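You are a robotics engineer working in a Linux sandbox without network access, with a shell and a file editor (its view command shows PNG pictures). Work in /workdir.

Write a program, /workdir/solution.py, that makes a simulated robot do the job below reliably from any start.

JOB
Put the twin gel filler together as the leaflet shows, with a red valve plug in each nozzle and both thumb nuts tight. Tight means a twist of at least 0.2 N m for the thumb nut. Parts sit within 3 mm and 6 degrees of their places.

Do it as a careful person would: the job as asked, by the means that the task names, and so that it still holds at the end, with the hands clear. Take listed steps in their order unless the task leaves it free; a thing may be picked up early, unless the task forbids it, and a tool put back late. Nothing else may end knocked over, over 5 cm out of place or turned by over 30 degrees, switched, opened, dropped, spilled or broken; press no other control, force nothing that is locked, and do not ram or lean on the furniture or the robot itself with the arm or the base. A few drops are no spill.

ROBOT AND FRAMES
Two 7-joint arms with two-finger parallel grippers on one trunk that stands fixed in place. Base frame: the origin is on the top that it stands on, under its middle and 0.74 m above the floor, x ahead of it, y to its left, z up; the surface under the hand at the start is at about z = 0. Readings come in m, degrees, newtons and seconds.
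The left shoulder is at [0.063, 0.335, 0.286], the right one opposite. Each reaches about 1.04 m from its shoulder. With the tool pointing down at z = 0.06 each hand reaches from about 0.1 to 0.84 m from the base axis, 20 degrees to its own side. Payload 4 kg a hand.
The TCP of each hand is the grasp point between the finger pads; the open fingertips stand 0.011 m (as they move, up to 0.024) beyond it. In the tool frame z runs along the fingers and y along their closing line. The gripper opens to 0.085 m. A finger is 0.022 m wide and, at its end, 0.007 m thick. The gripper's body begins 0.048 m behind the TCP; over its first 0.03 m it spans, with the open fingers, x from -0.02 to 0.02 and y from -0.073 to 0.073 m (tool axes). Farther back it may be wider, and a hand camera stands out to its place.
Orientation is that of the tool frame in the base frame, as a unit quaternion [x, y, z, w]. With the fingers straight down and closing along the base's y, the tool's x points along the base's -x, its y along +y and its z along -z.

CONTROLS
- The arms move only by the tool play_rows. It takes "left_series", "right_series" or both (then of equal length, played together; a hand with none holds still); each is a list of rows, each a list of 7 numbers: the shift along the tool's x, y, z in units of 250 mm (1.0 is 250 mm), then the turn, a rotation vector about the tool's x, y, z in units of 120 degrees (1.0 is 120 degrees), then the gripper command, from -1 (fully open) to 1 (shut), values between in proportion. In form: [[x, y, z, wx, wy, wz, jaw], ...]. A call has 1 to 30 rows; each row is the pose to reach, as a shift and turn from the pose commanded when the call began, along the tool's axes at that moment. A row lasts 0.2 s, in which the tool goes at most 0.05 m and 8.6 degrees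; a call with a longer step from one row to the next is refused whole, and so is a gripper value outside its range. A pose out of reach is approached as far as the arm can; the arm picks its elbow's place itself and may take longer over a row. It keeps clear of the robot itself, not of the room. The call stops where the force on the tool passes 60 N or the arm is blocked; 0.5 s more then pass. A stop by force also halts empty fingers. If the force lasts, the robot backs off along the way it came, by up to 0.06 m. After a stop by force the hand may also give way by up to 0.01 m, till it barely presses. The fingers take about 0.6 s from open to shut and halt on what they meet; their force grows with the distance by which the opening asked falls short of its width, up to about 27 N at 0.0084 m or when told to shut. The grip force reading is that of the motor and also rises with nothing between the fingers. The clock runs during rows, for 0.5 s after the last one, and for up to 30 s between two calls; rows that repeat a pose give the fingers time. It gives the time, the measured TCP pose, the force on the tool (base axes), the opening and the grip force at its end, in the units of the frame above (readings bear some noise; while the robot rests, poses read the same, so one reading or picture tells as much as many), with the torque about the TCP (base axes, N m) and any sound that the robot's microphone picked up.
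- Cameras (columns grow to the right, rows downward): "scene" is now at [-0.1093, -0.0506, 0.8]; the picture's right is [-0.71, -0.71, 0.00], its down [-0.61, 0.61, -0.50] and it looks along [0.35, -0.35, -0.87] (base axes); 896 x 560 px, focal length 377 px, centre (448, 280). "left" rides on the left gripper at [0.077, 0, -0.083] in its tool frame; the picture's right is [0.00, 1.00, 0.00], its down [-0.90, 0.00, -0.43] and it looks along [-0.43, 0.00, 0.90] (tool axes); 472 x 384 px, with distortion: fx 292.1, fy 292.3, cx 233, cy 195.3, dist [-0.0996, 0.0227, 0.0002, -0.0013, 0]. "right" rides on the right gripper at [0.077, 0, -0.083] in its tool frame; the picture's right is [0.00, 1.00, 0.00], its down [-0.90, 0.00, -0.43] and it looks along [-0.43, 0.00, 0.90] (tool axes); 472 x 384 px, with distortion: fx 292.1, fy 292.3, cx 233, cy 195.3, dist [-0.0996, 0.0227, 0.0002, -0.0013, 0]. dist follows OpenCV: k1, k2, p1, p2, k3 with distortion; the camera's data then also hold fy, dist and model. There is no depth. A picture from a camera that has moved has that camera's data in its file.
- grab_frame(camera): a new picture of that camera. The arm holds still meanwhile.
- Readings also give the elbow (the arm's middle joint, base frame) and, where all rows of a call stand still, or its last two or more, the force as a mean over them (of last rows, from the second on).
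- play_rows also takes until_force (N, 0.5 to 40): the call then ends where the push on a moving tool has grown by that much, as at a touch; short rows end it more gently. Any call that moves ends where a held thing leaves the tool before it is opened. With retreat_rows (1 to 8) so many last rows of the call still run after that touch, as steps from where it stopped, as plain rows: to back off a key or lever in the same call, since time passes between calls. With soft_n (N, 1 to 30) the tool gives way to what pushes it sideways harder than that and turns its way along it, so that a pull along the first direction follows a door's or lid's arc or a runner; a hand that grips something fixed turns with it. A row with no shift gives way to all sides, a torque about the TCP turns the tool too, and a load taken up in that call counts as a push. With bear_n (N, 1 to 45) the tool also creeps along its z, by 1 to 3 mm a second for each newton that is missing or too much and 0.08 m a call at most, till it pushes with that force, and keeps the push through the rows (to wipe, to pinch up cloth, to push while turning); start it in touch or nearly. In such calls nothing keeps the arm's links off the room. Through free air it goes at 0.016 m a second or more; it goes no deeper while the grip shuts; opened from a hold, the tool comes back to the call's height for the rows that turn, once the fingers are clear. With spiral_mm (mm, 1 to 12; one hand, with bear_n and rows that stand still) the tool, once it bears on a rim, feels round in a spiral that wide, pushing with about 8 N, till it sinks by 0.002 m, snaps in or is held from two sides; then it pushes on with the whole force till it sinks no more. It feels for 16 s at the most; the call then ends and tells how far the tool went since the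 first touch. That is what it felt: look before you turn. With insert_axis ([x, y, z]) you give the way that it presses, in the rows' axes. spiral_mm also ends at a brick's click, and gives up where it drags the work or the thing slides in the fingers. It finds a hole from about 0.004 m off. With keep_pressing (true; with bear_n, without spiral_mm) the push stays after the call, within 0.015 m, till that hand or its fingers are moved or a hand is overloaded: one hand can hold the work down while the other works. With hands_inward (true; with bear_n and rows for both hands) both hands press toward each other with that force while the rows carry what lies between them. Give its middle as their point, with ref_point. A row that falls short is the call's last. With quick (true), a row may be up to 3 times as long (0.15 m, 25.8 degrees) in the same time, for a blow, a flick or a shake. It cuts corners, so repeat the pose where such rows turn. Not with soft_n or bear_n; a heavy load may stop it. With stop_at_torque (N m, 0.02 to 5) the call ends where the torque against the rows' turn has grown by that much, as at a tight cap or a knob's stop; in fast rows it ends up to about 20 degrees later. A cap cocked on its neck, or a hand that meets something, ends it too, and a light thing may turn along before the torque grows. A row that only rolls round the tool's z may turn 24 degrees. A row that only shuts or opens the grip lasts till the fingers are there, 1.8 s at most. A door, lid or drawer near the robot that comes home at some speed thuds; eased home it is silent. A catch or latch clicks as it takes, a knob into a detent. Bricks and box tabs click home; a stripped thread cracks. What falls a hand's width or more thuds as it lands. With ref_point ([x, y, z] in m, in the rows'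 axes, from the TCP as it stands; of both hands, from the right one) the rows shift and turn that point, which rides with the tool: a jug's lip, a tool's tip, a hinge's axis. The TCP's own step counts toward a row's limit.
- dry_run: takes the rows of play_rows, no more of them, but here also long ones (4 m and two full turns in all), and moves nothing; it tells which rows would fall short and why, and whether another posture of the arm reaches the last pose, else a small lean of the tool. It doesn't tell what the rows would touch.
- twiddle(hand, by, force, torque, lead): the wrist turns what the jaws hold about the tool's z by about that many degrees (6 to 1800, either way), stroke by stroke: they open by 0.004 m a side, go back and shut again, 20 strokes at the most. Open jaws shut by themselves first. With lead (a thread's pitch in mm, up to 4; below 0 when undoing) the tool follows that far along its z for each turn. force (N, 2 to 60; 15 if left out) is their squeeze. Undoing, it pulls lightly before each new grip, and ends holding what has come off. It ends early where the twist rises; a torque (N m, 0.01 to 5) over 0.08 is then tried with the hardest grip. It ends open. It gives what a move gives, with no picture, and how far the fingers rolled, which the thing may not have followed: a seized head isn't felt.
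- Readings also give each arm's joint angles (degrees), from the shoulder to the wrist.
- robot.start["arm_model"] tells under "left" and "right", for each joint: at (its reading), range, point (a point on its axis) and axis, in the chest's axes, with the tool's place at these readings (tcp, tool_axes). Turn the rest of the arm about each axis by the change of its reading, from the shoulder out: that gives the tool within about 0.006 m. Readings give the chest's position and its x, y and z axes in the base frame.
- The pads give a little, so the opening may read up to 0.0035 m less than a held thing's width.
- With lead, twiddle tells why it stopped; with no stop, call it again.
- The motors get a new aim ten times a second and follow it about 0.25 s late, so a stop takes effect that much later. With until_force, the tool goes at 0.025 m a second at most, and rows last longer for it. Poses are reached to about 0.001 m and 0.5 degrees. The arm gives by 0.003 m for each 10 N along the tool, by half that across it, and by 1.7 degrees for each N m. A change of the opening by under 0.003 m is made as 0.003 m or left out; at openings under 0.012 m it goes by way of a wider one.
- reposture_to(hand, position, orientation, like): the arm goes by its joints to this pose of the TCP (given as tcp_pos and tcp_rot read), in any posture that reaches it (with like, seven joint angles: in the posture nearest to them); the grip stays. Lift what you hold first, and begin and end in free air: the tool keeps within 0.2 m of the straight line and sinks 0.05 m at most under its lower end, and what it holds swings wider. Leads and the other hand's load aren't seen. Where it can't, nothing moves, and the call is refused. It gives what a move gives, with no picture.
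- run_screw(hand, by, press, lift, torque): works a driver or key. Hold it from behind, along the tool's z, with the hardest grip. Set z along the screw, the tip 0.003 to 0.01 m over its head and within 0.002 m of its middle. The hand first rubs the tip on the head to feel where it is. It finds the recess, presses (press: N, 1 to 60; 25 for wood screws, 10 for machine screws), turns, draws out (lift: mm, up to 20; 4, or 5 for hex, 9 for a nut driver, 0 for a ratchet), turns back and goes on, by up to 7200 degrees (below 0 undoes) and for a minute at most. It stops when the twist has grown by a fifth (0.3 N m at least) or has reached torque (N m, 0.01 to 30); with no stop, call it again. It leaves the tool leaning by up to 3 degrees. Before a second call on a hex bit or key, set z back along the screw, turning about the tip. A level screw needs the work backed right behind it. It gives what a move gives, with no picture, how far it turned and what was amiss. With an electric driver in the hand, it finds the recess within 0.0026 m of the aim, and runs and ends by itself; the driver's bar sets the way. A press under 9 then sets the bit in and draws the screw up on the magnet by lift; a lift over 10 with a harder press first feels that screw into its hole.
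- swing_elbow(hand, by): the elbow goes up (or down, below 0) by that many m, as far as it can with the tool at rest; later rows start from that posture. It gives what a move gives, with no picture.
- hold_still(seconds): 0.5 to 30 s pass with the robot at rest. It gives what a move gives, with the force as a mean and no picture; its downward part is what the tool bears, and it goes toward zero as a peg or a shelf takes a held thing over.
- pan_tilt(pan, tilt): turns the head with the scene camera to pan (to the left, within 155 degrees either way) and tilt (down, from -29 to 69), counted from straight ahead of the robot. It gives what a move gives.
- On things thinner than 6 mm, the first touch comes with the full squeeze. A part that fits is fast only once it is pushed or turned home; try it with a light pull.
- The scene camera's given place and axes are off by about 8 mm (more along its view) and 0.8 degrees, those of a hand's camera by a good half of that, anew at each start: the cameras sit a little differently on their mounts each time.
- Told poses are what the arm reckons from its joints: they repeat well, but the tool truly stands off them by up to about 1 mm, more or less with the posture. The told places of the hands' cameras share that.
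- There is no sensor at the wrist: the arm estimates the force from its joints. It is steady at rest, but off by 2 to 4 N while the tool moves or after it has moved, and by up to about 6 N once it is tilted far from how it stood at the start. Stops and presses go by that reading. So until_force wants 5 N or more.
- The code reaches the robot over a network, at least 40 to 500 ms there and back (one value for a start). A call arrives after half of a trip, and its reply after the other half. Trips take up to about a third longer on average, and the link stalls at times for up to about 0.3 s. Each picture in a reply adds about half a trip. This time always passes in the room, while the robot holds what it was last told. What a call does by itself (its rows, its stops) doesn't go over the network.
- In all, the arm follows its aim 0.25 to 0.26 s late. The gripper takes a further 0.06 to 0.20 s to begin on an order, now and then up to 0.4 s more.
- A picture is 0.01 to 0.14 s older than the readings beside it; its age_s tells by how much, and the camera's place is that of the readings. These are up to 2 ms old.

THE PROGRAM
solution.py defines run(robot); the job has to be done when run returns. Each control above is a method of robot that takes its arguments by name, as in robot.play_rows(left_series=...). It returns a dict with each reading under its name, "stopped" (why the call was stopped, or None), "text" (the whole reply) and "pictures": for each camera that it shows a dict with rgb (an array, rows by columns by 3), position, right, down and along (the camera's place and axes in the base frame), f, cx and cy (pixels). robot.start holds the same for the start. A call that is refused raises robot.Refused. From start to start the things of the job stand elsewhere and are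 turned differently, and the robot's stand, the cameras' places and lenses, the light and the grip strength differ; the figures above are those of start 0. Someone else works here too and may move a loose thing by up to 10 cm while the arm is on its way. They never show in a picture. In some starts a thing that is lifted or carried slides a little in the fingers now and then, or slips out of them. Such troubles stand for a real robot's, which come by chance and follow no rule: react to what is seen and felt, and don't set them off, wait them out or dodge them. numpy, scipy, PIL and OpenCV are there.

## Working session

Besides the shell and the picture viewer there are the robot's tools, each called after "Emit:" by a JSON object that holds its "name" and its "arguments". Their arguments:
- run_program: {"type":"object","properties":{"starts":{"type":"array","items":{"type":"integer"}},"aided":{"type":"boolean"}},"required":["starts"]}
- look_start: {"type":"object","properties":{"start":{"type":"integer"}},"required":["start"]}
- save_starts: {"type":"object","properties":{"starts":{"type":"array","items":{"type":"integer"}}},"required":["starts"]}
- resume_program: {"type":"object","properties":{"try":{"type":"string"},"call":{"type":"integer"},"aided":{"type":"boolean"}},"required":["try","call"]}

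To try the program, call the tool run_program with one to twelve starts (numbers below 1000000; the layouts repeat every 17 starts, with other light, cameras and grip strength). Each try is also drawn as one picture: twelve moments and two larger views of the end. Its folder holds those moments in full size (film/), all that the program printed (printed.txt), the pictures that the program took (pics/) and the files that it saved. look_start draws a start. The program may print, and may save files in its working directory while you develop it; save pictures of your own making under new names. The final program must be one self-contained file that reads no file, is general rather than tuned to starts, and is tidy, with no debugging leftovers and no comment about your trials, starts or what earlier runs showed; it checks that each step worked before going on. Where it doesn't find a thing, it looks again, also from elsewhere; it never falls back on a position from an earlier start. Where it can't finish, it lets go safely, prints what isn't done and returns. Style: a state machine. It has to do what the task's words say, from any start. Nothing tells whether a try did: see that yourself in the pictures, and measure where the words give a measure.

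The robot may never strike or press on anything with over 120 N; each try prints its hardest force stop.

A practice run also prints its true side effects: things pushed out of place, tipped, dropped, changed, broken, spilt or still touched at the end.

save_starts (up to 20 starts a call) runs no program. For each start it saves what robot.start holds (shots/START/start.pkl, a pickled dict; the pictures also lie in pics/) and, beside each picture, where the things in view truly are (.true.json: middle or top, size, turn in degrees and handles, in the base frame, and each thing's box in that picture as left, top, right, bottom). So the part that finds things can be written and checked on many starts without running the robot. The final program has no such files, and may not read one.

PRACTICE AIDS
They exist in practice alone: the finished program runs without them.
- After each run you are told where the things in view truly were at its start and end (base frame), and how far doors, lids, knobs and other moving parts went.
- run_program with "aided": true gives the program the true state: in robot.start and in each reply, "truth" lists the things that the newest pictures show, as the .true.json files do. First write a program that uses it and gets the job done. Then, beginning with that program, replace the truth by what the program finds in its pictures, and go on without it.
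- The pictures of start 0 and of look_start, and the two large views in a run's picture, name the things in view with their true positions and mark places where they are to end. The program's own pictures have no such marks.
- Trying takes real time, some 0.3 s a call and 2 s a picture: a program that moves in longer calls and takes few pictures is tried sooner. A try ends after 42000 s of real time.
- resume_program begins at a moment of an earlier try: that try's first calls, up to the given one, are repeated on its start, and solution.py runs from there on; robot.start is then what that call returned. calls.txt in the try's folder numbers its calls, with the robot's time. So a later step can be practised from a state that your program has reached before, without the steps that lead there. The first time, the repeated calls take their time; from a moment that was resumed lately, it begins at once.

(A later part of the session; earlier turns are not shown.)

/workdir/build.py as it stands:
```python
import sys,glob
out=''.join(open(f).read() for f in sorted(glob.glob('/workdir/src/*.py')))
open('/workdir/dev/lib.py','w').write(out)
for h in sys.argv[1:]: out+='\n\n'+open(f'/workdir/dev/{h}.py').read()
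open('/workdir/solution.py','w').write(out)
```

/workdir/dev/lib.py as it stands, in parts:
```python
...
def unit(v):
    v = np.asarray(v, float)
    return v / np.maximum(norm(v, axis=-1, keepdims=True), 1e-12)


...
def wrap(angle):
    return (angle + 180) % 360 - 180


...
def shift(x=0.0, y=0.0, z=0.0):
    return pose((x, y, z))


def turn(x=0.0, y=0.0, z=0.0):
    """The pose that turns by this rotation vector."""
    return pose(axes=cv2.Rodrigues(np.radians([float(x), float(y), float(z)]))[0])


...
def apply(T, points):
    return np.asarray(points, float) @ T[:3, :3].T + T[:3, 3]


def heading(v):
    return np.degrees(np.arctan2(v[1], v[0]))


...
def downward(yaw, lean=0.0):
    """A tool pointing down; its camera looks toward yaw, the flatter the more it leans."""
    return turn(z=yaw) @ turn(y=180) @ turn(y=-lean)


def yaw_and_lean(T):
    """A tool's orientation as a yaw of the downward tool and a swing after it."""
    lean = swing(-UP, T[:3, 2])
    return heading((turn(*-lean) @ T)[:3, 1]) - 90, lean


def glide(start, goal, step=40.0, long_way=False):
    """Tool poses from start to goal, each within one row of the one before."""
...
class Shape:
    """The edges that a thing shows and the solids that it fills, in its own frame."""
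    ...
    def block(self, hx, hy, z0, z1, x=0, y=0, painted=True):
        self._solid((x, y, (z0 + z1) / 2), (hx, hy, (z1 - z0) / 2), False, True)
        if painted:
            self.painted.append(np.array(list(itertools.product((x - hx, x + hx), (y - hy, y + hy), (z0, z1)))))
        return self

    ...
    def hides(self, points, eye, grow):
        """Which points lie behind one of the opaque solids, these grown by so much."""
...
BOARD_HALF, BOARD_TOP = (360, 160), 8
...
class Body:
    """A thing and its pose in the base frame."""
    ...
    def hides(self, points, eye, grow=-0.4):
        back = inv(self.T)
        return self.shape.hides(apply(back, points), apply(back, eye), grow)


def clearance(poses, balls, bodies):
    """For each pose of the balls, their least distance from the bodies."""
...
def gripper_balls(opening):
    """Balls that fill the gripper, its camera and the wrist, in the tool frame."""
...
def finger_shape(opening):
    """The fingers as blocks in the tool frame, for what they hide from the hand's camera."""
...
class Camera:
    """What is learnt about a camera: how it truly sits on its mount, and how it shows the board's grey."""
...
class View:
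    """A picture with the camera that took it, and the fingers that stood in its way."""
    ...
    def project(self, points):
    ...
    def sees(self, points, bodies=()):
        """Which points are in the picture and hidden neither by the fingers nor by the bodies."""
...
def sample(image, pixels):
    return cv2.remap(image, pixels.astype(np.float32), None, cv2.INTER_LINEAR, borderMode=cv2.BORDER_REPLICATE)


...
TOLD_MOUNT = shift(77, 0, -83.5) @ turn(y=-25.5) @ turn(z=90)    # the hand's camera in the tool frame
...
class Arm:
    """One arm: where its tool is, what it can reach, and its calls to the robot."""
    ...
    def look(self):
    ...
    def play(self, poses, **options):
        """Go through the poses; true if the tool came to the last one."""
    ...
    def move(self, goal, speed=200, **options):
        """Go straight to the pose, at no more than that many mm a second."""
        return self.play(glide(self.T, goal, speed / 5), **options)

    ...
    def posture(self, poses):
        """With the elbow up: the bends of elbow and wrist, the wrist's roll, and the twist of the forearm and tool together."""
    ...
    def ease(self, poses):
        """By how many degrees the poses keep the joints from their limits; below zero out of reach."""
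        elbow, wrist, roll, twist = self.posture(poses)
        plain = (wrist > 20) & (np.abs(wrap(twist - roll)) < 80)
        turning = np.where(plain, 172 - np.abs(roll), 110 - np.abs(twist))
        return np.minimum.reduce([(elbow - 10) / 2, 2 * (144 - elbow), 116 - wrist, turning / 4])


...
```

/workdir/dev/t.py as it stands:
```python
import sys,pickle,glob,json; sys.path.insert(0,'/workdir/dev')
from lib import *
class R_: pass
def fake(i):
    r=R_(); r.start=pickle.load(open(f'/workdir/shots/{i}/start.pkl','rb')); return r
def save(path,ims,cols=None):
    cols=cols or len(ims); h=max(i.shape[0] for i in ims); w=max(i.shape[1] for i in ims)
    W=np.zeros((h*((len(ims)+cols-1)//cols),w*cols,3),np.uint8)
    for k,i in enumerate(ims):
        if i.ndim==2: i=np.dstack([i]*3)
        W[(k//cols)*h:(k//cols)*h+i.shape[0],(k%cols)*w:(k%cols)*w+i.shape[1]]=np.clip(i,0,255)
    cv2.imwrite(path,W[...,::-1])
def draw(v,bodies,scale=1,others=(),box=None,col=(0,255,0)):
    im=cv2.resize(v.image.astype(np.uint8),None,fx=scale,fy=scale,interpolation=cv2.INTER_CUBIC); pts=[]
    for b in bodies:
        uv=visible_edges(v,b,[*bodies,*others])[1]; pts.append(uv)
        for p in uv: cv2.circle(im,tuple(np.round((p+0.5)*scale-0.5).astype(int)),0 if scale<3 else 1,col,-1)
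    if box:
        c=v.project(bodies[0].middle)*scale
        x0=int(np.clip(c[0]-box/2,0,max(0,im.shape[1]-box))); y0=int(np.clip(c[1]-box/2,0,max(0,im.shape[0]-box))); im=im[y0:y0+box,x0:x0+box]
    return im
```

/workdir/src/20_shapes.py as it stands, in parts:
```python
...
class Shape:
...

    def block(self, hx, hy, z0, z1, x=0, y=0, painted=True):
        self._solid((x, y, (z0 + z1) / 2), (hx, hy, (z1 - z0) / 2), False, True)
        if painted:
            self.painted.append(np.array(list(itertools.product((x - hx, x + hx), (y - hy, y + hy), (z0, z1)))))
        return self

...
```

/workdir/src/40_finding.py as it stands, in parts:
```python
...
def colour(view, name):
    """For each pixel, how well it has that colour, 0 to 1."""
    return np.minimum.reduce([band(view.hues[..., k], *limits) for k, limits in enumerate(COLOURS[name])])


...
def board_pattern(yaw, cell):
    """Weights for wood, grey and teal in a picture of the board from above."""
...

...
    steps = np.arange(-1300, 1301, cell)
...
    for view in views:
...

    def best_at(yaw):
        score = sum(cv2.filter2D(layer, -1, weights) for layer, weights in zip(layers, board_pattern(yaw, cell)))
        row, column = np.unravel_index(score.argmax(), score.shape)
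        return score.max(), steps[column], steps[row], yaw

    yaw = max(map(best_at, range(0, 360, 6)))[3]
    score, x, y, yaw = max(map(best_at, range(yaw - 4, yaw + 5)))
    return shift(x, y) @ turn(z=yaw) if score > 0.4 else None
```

```bash
cd /workdir && python3 - <<'E'
s=open('src/40_finding.py').read()
a=s.index('def find_board')
s=s[:a]+'''def find_board(views, cell=8.0):
    """The board's rough pose in views that cover it, or None."""
    steps = np.arange(-1300, 1301, cell)
    ground = np.dstack([*np.meshgrid(steps, steps), np.full((len(steps),) * 2, BOARD_TOP)])
    layers, count = 0, 0
    for view in views:
        pixels = view.project(ground)
        seen = view.sees(ground.reshape(-1, 3)).reshape(ground.shape[:2])
        layers = layers + np.array([sample(colour(view, name), pixels) * seen for name in ("wood", "grey", "teal")])
        count = count + seen
    layers = (layers / np.maximum(count, 1)).astype(np.float32)

    def best_at(yaw):
        score = sum(cv2.filter2D(layer, -1, weights) for layer, weights in zip(layers, board_pattern(yaw, cell)))
        row, column = np.unravel_index(score.argmax(), score.shape)
        return score.max(), steps[column], steps[row], yaw

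    yaw = max(map(best_at, range(0, 360, 6)))[3]
    score, x, y, yaw = max(map(best_at, range(yaw - 4, yaw + 5)))
    return shift(x, y) @ turn(z=yaw) if score > 0.4 else None


'''
open('src/40_finding.py','w').write(s)
E
cat > src/60_planner.py <<'E'
# ---------------------------------------------------------------- planning

TABLE = Body("table", np.eye(4), Shape().block(2000, 2000, -100, 0))


class Planner:
    """Finds poses and ways for one arm among the things that are known to stand about."""

    def __init__(self, arm):
        self.arm = arm
        self.things = [TABLE]
        self.load = None                  # the held thing's shape and its pose in the tool frame

    def room(self, poses, opening=None, ignore=()):
        """The least clearance at each pose; of the empty gripper if an opening is given."""
        balls = gripper_balls(self.arm.opening if opening is None else opening)
        if self.load and opening is None:
            shape, T = self.load
            carried = shape.balls()
            balls = np.vstack([balls, np.column_stack([apply(T, carried[:, :3]), carried[:, 3]])])
        return clearance(poses, balls, [thing for thing in self.things if thing not in ignore])

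    def _corners(self, start, goal):
        """Lists of corner poses that may lead to the goal, the plainest first."""
        def at_height(T, z):
            return shift(z=max(z - T[2, 3], 0)) @ T

        heights = np.arange(min(start[2, 3], goal[2, 3]) + 30, 420, 30)
        yield [goal]
        for z in heights:
            yield [at_height(start, z), at_height(goal, z), goal]
        azimuths = [heading(T[:3, 3] - self.arm.shoulder) for T in (start, goal)]
        middle = azimuths[0] + wrap(azimuths[1] - azimuths[0]) / 2
        for z, reach, aside in itertools.product((260, 340), (400, 300, 500), (0, 25, -25)):
            hub = (shift(*self.arm.shoulder[:2], z) @ turn(z=middle + aside) @ shift(reach)) @ downward(180)
            for lift, drop in itertools.product((0, z - 100, z), repeat=2):
                yield [at_height(start, lift), hub, at_height(goal, drop), goal]

    def route(self, goal):
        """Poses that lead to the goal clear of everything and within the joints' limits, or None."""
        start = self.arm.T
        margin = min(22, self.room([start, goal]).min() - 0.5)
        least_ease = min(1, self.arm.ease([start, goal]).min() - 0.2)
        for corners in self._corners(start, goal):
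            for long_way in (False, True) if len(corners) < 4 else (False,):
                poses, fine = [], []
                for k, (a, b) in enumerate(zip([start, *corners], corners)):
                    if not np.allclose(a, b) or b is goal:
                        round_about = long_way and k == len(corners) // 2
                        poses += glide(a, b, 40, round_about) + [b] * (b is not goal)
                        fine += glide(a, b, 15, round_about)
                if self.arm.ease(fine).min() >= least_ease and self.room(fine).min() >= margin:
                    return poses
        return None

    def travel(self, goal):
        """Go to the pose by a free way; true if the tool came there."""
        poses = self.route(goal)
        return poses is not None and self.arm.play(poses)

    def viewpoints(self, target, distance, yaw, lean=0):
        """Free poses from which the hand's camera sees the target, those that look toward yaw first."""
        choices = sorted(itertools.product(range(-165, 181, 15), (-15, 0, 15, 30, 45), (1, 1.25, 1.6)),
                         key=lambda c: abs(c[0]) + 2 * abs(c[1] - lean) + 150 * c[2])
        for aside, leaning, stretch in choices:
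            axes = downward(yaw + aside, leaning)
            T = shift(*(target - apply(axes @ TOLD_MOUNT, (0, 0, stretch * distance)))) @ axes
            if self.arm.ease(T)[0] > 3 and self.room(T)[0] > 22:
                eye = (T @ TOLD_MOUNT)[:3, 3]
                blind = np.array([target + unit(eye - target) * 45])
                if not any(thing.hides(blind, eye)[0] for thing in self.things):
                    yield T

    def look_at(self, target, distance, yaw, lean=0):
        """A view of the target, or None if no way leads to one."""
        for T in itertools.islice(self.viewpoints(target, distance, yaw, lean), 4):
            if self.travel(T):
                return self.arm.look()
        return None


E
cat > dev/h_survey.py <<'E'
import pickle, time
SURVEY = [(-260, 110, 180), (-260, -80, 0), (-30, -80, 180), (-30, 120, 90), (190, 120, 180), (190, -80, 0), (380, -80, 0), (380, 110, 0)]
def run(robot):
    view = View(robot.start["pictures"]["scene"], Camera())
    B = find_board([view])
    arms = sorted((Arm(robot, s) for s in ("left", "right")), key=lambda a: norm(a.shoulder[:2] - B[:2, 3]))
    arm, idle = arms
    print(arm.side)
    print('idle', idle.move(shift(z=max(0, 380 - idle.T[2, 3])) @ idle.T))
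    park = shift(*(idle.shoulder[:2] + (200, 0)), 380) @ downward(yaw_and_lean(idle.T)[0] - heading(idle.T[:3, 3] - idle.shoulder))
    print('park', idle.move(park), idle.joints)
    print('lift', arm.move(shift(z=max(0, 320 - arm.T[2, 3])) @ arm.T))
    plan = Planner(arm)
    plan.things += [Body("board", B), Body("zone", B @ shift(0, 45), Shape().block(130, 70, 0, 176)),
                    Body("zone", B, Shape().block(500, 260, 0, 105).block(330, 200, 0, 268, y=440))]
    out = []
    grab = robot.grab_frame
    class Spy:
        def __getattr__(s, k): return getattr(robot, k)
        def grab_frame(s, camera):
            o = robot.grab_frame(camera=camera); out.append(dict(pic=o['pictures'][camera], truth=o.get('truth'), w=arm.opening)); return o
    arm.robot = Spy()
    for x, y, yaw in SURVEY:
        t0 = time.process_time()
        v = plan.look_at(apply(B, (x, y, 0)), 350, heading(B[:3, 0]) + yaw)
        yw, ln = yaw_and_lean(arm.T)
        print((x, y, yaw), v is not None, np.round(apply(inv(B), arm.T[:3, 3])), round(wrap(yw - heading(B[:3, 0]))), round(norm(ln)), np.round(arm.joints), np.round(np.ravel(arm.posture(arm.T))), round(time.process_time() - t0, 2), arm.reply['time'])
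    pickle.dump(dict(views=out, B=B, side=arm.side), open('survey.pkl', 'wb'))
E
python3 build.py h_survey
```

```text
(no output)
```

Emit:
{"name": "run_program", "arguments": {"starts": [14,10], "aided": true}}

```text
start 14: the program ran to its end; ended at 6 s after 3 calls; force stops 0; side effects: none; picture: runs/009_start14/film.png
truly, at the start (base frame, m): drip pan middle [0.619, -0.596, 0.016], turned -62.0 degrees; nozzle plate middle [0.679, -0.516, 0.022], turned 135.0 degrees; nozzle middle [0.334, 0.025, 0.021], turned -136.0 degrees; valve plug middle [0.489, -0.199, 0.018], turned 59.0 degrees; barrel middle [0.305, -0.351, 0.028], turned -44.0 degrees; piston middle [0.385, -0.441, 0.047], turned 32.0 degrees; nozzle middle [0.263, -0.024, 0.021], turned 146.0 degrees; valve plug middle [0.283, -0.226, 0.018], turned -1.0 degrees; barrel middle [0.145, -0.132, 0.028], turned -108.0 degrees; piston middle [0.21, -0.067, 0.047], turned 46.0 degrees; clamp plate middle [0.738, -0.457, 0.022], turned 135.0 degrees; push bar middle [0.626, -0.256, 0.015], turned -153.0 degrees; thumb nut middle [0.416, -0.114, 0.014], turned -150.0 degrees; thumb nut middle [0.277, -0.3, 0.011], turned -149.0 degrees; leaflet middle [0.313, -0.6, 0.133], turned 132.0 degrees; filler base middle [0.499, -0.35, 0.092], turned 135.0 degrees
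truly, at the end (base frame, m): drip pan middle [0.619, -0.596, 0.016], turned -62.0 degrees; nozzle plate middle [0.679, -0.516, 0.022], turned 135.0 degrees; nozzle middle [0.334, 0.025, 0.021], turned -136.0 degrees; valve plug middle [0.489, -0.199, 0.018], turned 59.0 degrees; barrel middle [0.305, -0.351, 0.028], turned -44.0 degrees; piston middle [0.385, -0.441, 0.047], turned 32.0 degrees; nozzle middle [0.263, -0.024, 0.021], turned 146.0 degrees; valve plug middle [0.283, -0.226, 0.018], turned -1.0 degrees; barrel middle [0.145, -0.132, 0.028], turned -108.0 degrees; piston middle [0.21, -0.067, 0.047], turned 46.0 degrees; clamp plate middle [0.738, -0.457, 0.022], turned 135.0 degrees; push bar middle [0.626, -0.256, 0.015], turned -153.0 degrees; thumb nut middle [0.416, -0.114, 0.014], turned -150.0 degrees; thumb nut middle [0.277, -0.3, 0.011], turned -149.0 degrees; leaflet middle [0.313, -0.6, 0.133], turned 132.0 degrees; filler base middle [0.499, -0.35, 0.092], turned 135.0 degrees
right
idle True
park True [ 19.5 -16.4  13.9 106.1   3.9  89.9 133.5]
lift True
(-260, 110, 180) False [-128.  295.  320.] -135 0 [ -31.   22.   12.   78.   -4.   81. -137.] [  77.   81. -141. -141.] 0.16 5.8
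(-260, -80, 0) False [-128.  295.  320.] -135 0 [ -31.   22.   12.   78.   -4.   81. -137.] [  77.   81. -141. -141.] 0.12 5.8
(-30, -80, 180) False [-128.  295.  320.] -135 0 [ -31.   22.   12.   78.   -4.   81. -137.] [  77.   81. -141. -141.] 0.18 5.8
(-30, 120, 90) False [-128.  295.  320.] -135 0 [ -31.   22.   12.   78.   -4.   81. -137.] [  77.   81. -141. -141.] 0.19 5.8
(190, 120, 180) False [-128.  295.  320.] -135 0 [ -31.   22.   12.   78.   -4.   81. -137.] [  77.   81. -141. -141.] 0.21 5.8
(190, -80, 0) False [-128.  295.  320.] -135 0 [ -31.   22.   12.   78.   -4.   81. -137.] [  77.   81. -141. -141.] 0.19 5.8
(380, -80, 0) False [-128.  295.  320.] -135 0 [ -31.   22.   12.   78.   -4.   81. -137.] [  77.   81. -141. -141.] 0.18 5.8
(380, 110, 0) False [-128.  295.  320.] -135 0 [ -31.   22.   12.   78.   -4.   81. -137.] [  77.   81. -141. -141.] 0.2 5.8

start 10: the program ran to its end; ended at 7 s after 3 calls; force stops 0; side effects: none; picture: runs/009_start10/film.png
truly, at the start (base frame, m): drip pan middle [0.692, 0.525, 0.015], turned -49.0 degrees; nozzle plate middle [0.658, 0.679, 0.022], turned -135.0 degrees; nozzle middle [0.242, 0.361, 0.029], turned 122.0 degrees; valve plug middle [0.468, 0.709, 0.018], turned 142.0 degrees; barrel middle [0.375, 0.389, 0.036], turned -135.0 degrees; piston middle [0.549, 0.344, 0.047], turned -164.0 degrees; nozzle middle [0.342, 0.192, 0.029], turned 133.0 degrees; valve plug middle [0.224, 0.469, 0.018], turned 110.0 degrees; barrel middle [0.195, 0.228, 0.028], turned 80.0 degrees; clamp plate middle [0.599, 0.737, 0.022], turned -135.0 degrees; push bar middle [0.365, 0.546, 0.015], turned -152.0 degrees; thumb nut middle [0.163, 0.301, 0.01], turned 61.0 degrees; thumb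 nut middle [0.261, 0.448, 0.014], turned 161.0 degrees; filler base middle [0.492, 0.498, 0.092], turned -135.0 degrees; filler board middle [0.46, 0.53, 0.018], turned -135.0 degrees; leaflet middle [0.699, 0.22, 0.133], turned -122.0 degrees
truly, at the end (base frame, m): drip pan middle [0.692, 0.525, 0.015], turned -49.0 degrees; nozzle plate middle [0.658, 0.679, 0.022], turned -135.0 degrees; nozzle middle [0.242, 0.361, 0.029], turned 122.0 degrees; valve plug middle [0.468, 0.709, 0.018], turned 142.0 degrees; barrel middle [0.375, 0.389, 0.036], turned -135.0 degrees; piston middle [0.549, 0.344, 0.047], turned -164.0 degrees; nozzle middle [0.342, 0.192, 0.029], turned 133.0 degrees; valve plug middle [0.224, 0.469, 0.018], turned 110.0 degrees; barrel middle [0.195, 0.228, 0.028], turned 80.0 degrees; clamp plate middle [0.599, 0.737, 0.022], turned -135.0 degrees; push bar middle [0.365, 0.546, 0.015], turned -152.0 degrees; thumb nut middle [0.163, 0.301, 0.01], turned 61.0 degrees; thumb nut middle [0.261, 0.448, 0.014], turned 161.0 degrees; filler base middle [0.492, 0.498, 0.092], turned -135.0 degrees; filler board middle [0.46, 0.53, 0.018], turned -135.0 degrees
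left
idle True
park True [ 29.9 -17.2  20.5 106.1   5.8  90.  119.1]
lift True
(-260, 110, 180) False [-15.  -6. 320.] 135 0 [  -2.   17.   35.   87.  -10.   79. -142.] [ 86.  79. 153. 153.] 0.13 6.5
(-260, -80, 0) False [-15.  -6. 320.] 135 0 [  -2.   17.   35.   87.  -10.   79. -142.] [ 86.  79. 153. 153.] 0.16 6.5
(-30, -80, 180) False [-15.  -6. 320.] 135 0 [  -2.   17.   35.   87.  -10.   79. -142.] [ 86.  79. 153. 153.] 0.2 6.5
(-30, 120, 90) False [-15.  -6. 320.] 135 0 [  -2.   17.   35.   87.  -10.   79. -142.] [ 86.  79. 153. 153.] 0.18 6.5
(190, 120, 180) False [-15.  -6. 320.] 135 0 [  -2.   17.   35.   87.  -10.   79. -142.] [ 86.  79. 153. 153.] 0.2 6.5
(190, -80, 0) False [-15.  -6. 320.] 135 0 [  -2.   17.   35.   87.  -10.   79. -142.] [ 86.  79. 153. 153.] 0.22 6.5
(380, -80, 0) False [-15.  -6. 320.] 135 0 [  -2.   17.   35.   87.  -10.   79. -142.] [ 86.  79. 153. 153.] 0.21 6.5
(380, 110, 0) False [-15.  -6. 320.] 135 0 [  -2.   17.   35.   87.  -10.   79. -142.] [ 86.  79. 153. 153.] 0.2 6.5
```

```bash
cd /workdir && python3 - <<'E'
s=open('src/20_shapes.py').read()
s=s.replace("def block(self, hx, hy, z0, z1, x=0, y=0, painted=True):","def block(self, hx, hy, z0, z1, x=0, y=0, opaque=True, painted=True):").replace("(hx, hy, (z1 - z0) / 2), False, True)","(hx, hy, (z1 - z0) / 2), False, opaque)")
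open('src/20_shapes.py','w').write(s)
s=open('dev/h_survey.py').read()
s=s.replace("0, 176)","0, 176, opaque=False)").replace("0, 105)","0, 105, opaque=False)").replace("y=440)","y=440, opaque=False)")
open('dev/h_survey.py','w').write(s)
E
python3 build.py h_survey
```

```text
(no output)
```

Emit:
{"name": "run_program", "arguments": {"starts": [14], "aided": true}}

```text
start 14: the program ran to its end; ended at 49 s after 23 calls; force stops 0; side effects: none; picture: runs/010_start14/film.png
truly, at the start (base frame, m): drip pan middle [0.619, -0.596, 0.016], turned -62.0 degrees; nozzle plate middle [0.679, -0.516, 0.022], turned 135.0 degrees; nozzle middle [0.334, 0.025, 0.021], turned -136.0 degrees; valve plug middle [0.489, -0.199, 0.018], turned 59.0 degrees; barrel middle [0.305, -0.351, 0.028], turned -44.0 degrees; piston middle [0.385, -0.441, 0.047], turned 32.0 degrees; nozzle middle [0.263, -0.024, 0.021], turned 146.0 degrees; valve plug middle [0.283, -0.226, 0.018], turned -1.0 degrees; barrel middle [0.145, -0.132, 0.028], turned -108.0 degrees; piston middle [0.21, -0.067, 0.047], turned 46.0 degrees; clamp plate middle [0.738, -0.457, 0.022], turned 135.0 degrees; push bar middle [0.626, -0.256, 0.015], turned -153.0 degrees; thumb nut middle [0.416, -0.114, 0.014], turned -150.0 degrees; thumb nut middle [0.277, -0.3, 0.011], turned -149.0 degrees; leaflet middle [0.313, -0.6, 0.133], turned 132.0 degrees; filler base middle [0.499, -0.35, 0.092], turned 135.0 degrees
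truly, at the end (base frame, m): drip pan middle [0.619, -0.596, 0.016], turned -62.0 degrees; nozzle plate middle [0.679, -0.516, 0.022], turned 135.0 degrees; nozzle middle [0.334, 0.025, 0.021], turned -136.0 degrees; valve plug middle [0.489, -0.199, 0.018], turned 59.0 degrees; barrel middle [0.305, -0.351, 0.028], turned -44.0 degrees; piston middle [0.385, -0.441, 0.047], turned 32.0 degrees; nozzle middle [0.263, -0.024, 0.021], turned 146.0 degrees; valve plug middle [0.283, -0.226, 0.018], turned -1.0 degrees; barrel middle [0.145, -0.132, 0.028], turned -108.0 degrees; piston middle [0.21, -0.067, 0.047], turned 46.0 degrees; clamp plate middle [0.738, -0.457, 0.022], turned 135.0 degrees; push bar middle [0.626, -0.256, 0.015], turned -153.0 degrees; thumb nut middle [0.416, -0.114, 0.014], turned -150.0 degrees; thumb nut middle [0.277, -0.3, 0.011], turned -149.0 degrees; filler base middle [0.499, -0.35, 0.092], turned 135.0 degrees; filler board middle [0.53, -0.318, 0.018], turned 135.0 degrees
right
idle True
park True [ 19.6 -16.8  14.2 106.2   3.8  89.8 133.4]
lift True
(-260, 110, 180) True [-185.  111.  232.] 180 0 [-44.  49. -54.  63.  38.  85. 133.] [ 64.  77. 155. 155.] 0.05 15.7
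(-260, -80, 0) True [-271.  -80.  244.] 0 15 [ -8.  61. -12.  20.  20.  88. -41.] [ 19.  88. -39. -29.] 0.02 22.8
(-30, -80, 180) True [ 44. -79. 232.] -180 0 [-19.  43. -58.  77.  36.  79.  98.] [ 77.  71. 124. 124.] 0.03 29.6
(-30, 120, 90) True [-30.  46. 233.] 90 0 [-30.  31. -38.  86.  19.  70.  34.] [87. 67. 50. 50.] 0.02 33.1
(190, 120, 180) True [264. 119. 232.] 180 0 [-47.  -9. -64. 124.  -9.  60. 122.] [125.  59. 106. 107.] 0.02 36.9
(190, -80, 0) True [117. -80. 231.] 0 0 [  4.  28. -21.  85.  11.  68. -72.] [ 85.  68. -63. -63.] 0.02 43.7
(380, -80, 0) True [306. -79. 232.] 0 0 [ 22.  22. -26.  96.  11.  64. -96.] [ 96.  64. -86. -86.] 0.02 45.8
(380, 110, 0) True [306. 110. 232.] 0 0 [ 11.  -4. -24. 125.  -2.  58. -79.] [125.  58. -83. -83.] 0.02 48.1
```

```bash
cd /workdir/dev && cat > sv.py <<'E'
from t import *
def load(path):
    d=pickle.load(open(path,'rb')); cam=Camera(); V=[]
    for o in d['views']:
        v=View(o['pic'],cam); v.fingers=Body('fingers',v.told@inv(TOLD_MOUNT),finger_shape(o['w'])); v.truth=o['truth']; V.append(v)
    return d,V,cam
if __name__=='__main__':
    d,V,cam=load(sys.argv[1]); save('/tmp/a.png',[v.image for v in V],4)
E
python3 sv.py ../runs/010_start14/survey.pkl
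```

```text
(no output)
```

View /tmp/a.png

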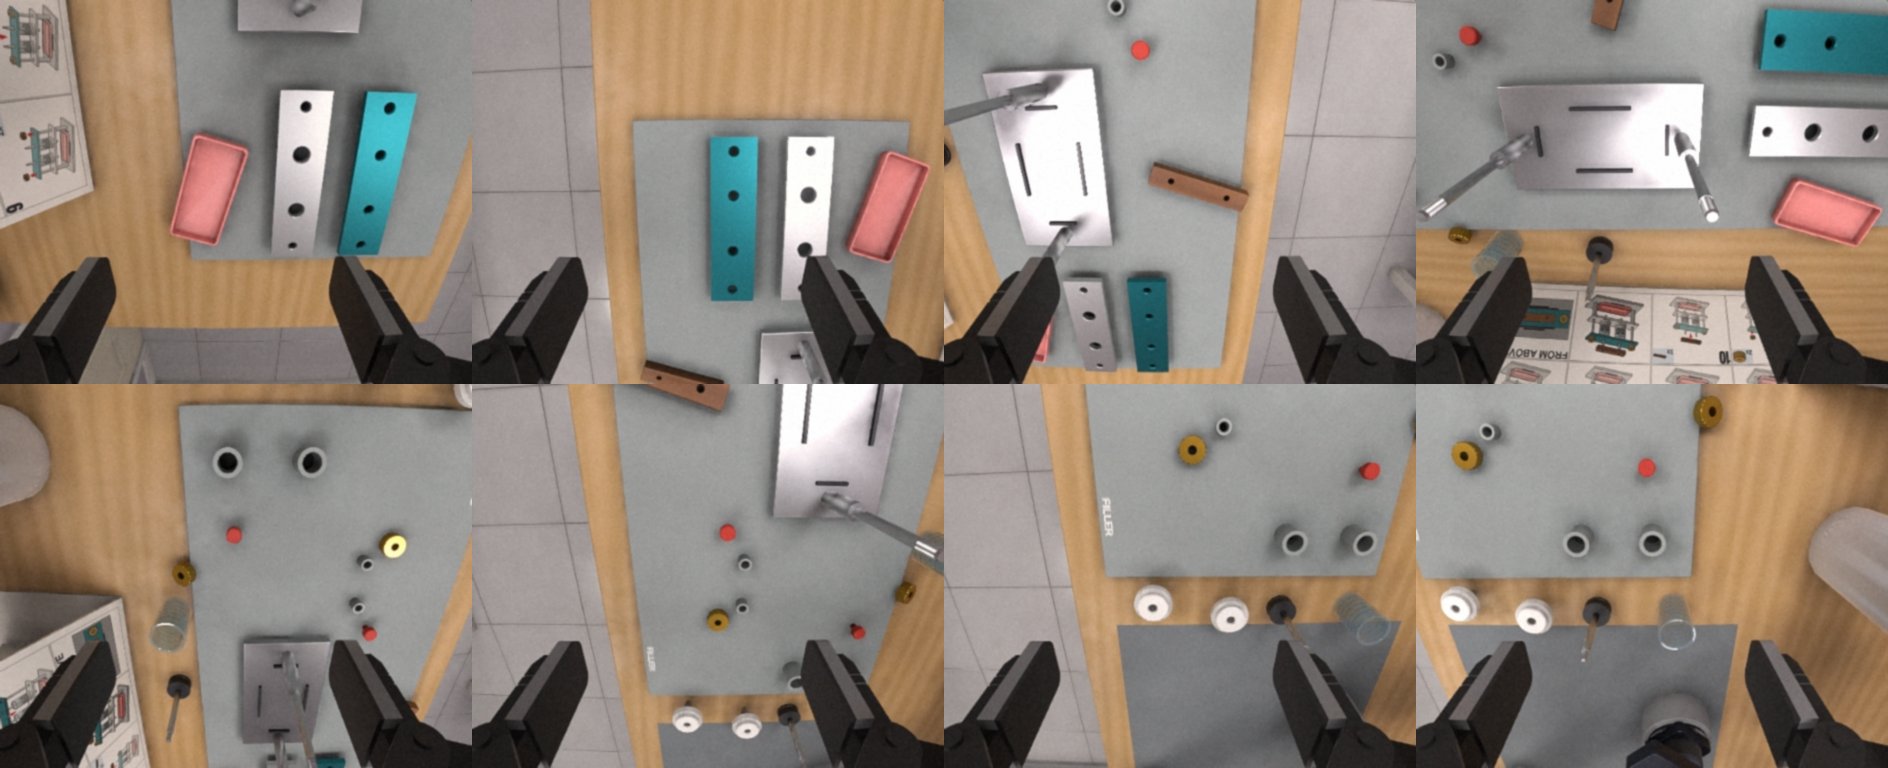

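```bash
cd /workdir && python3 - <<'E'
s=open('dev/h_survey.py').read()
s=s.replace("        print((x, y, yaw), v is not None,","        if v is None or norm(ln) > 20: print((x, y, yaw), v is not None,")
s=s.replace("    print(arm.side)\n","").replace("print('idle', idle.move(shift(z=max(0, 380 - idle.T[2, 3])) @ idle.T))","assert idle.move(shift(z=max(0, 380 - idle.T[2, 3])) @ idle.T)").replace("print('park', idle.move(park), idle.joints)","assert idle.move(park)").replace("print('lift', arm.move(shift(z=max(0, 320 - arm.T[2, 3])) @ arm.T))","if not arm.move(shift(z=max(0, 320 - arm.T[2, 3])) @ arm.T): print('lift short')")
s=s.replace("dict(views=out, B=B, side=arm.side)","dict(views=out, B=B, side=arm.side, start=robot.start)")
open('dev/h_survey.py','w').write(s)
E
python3 build.py h_survey
```

```text
(no output)
```

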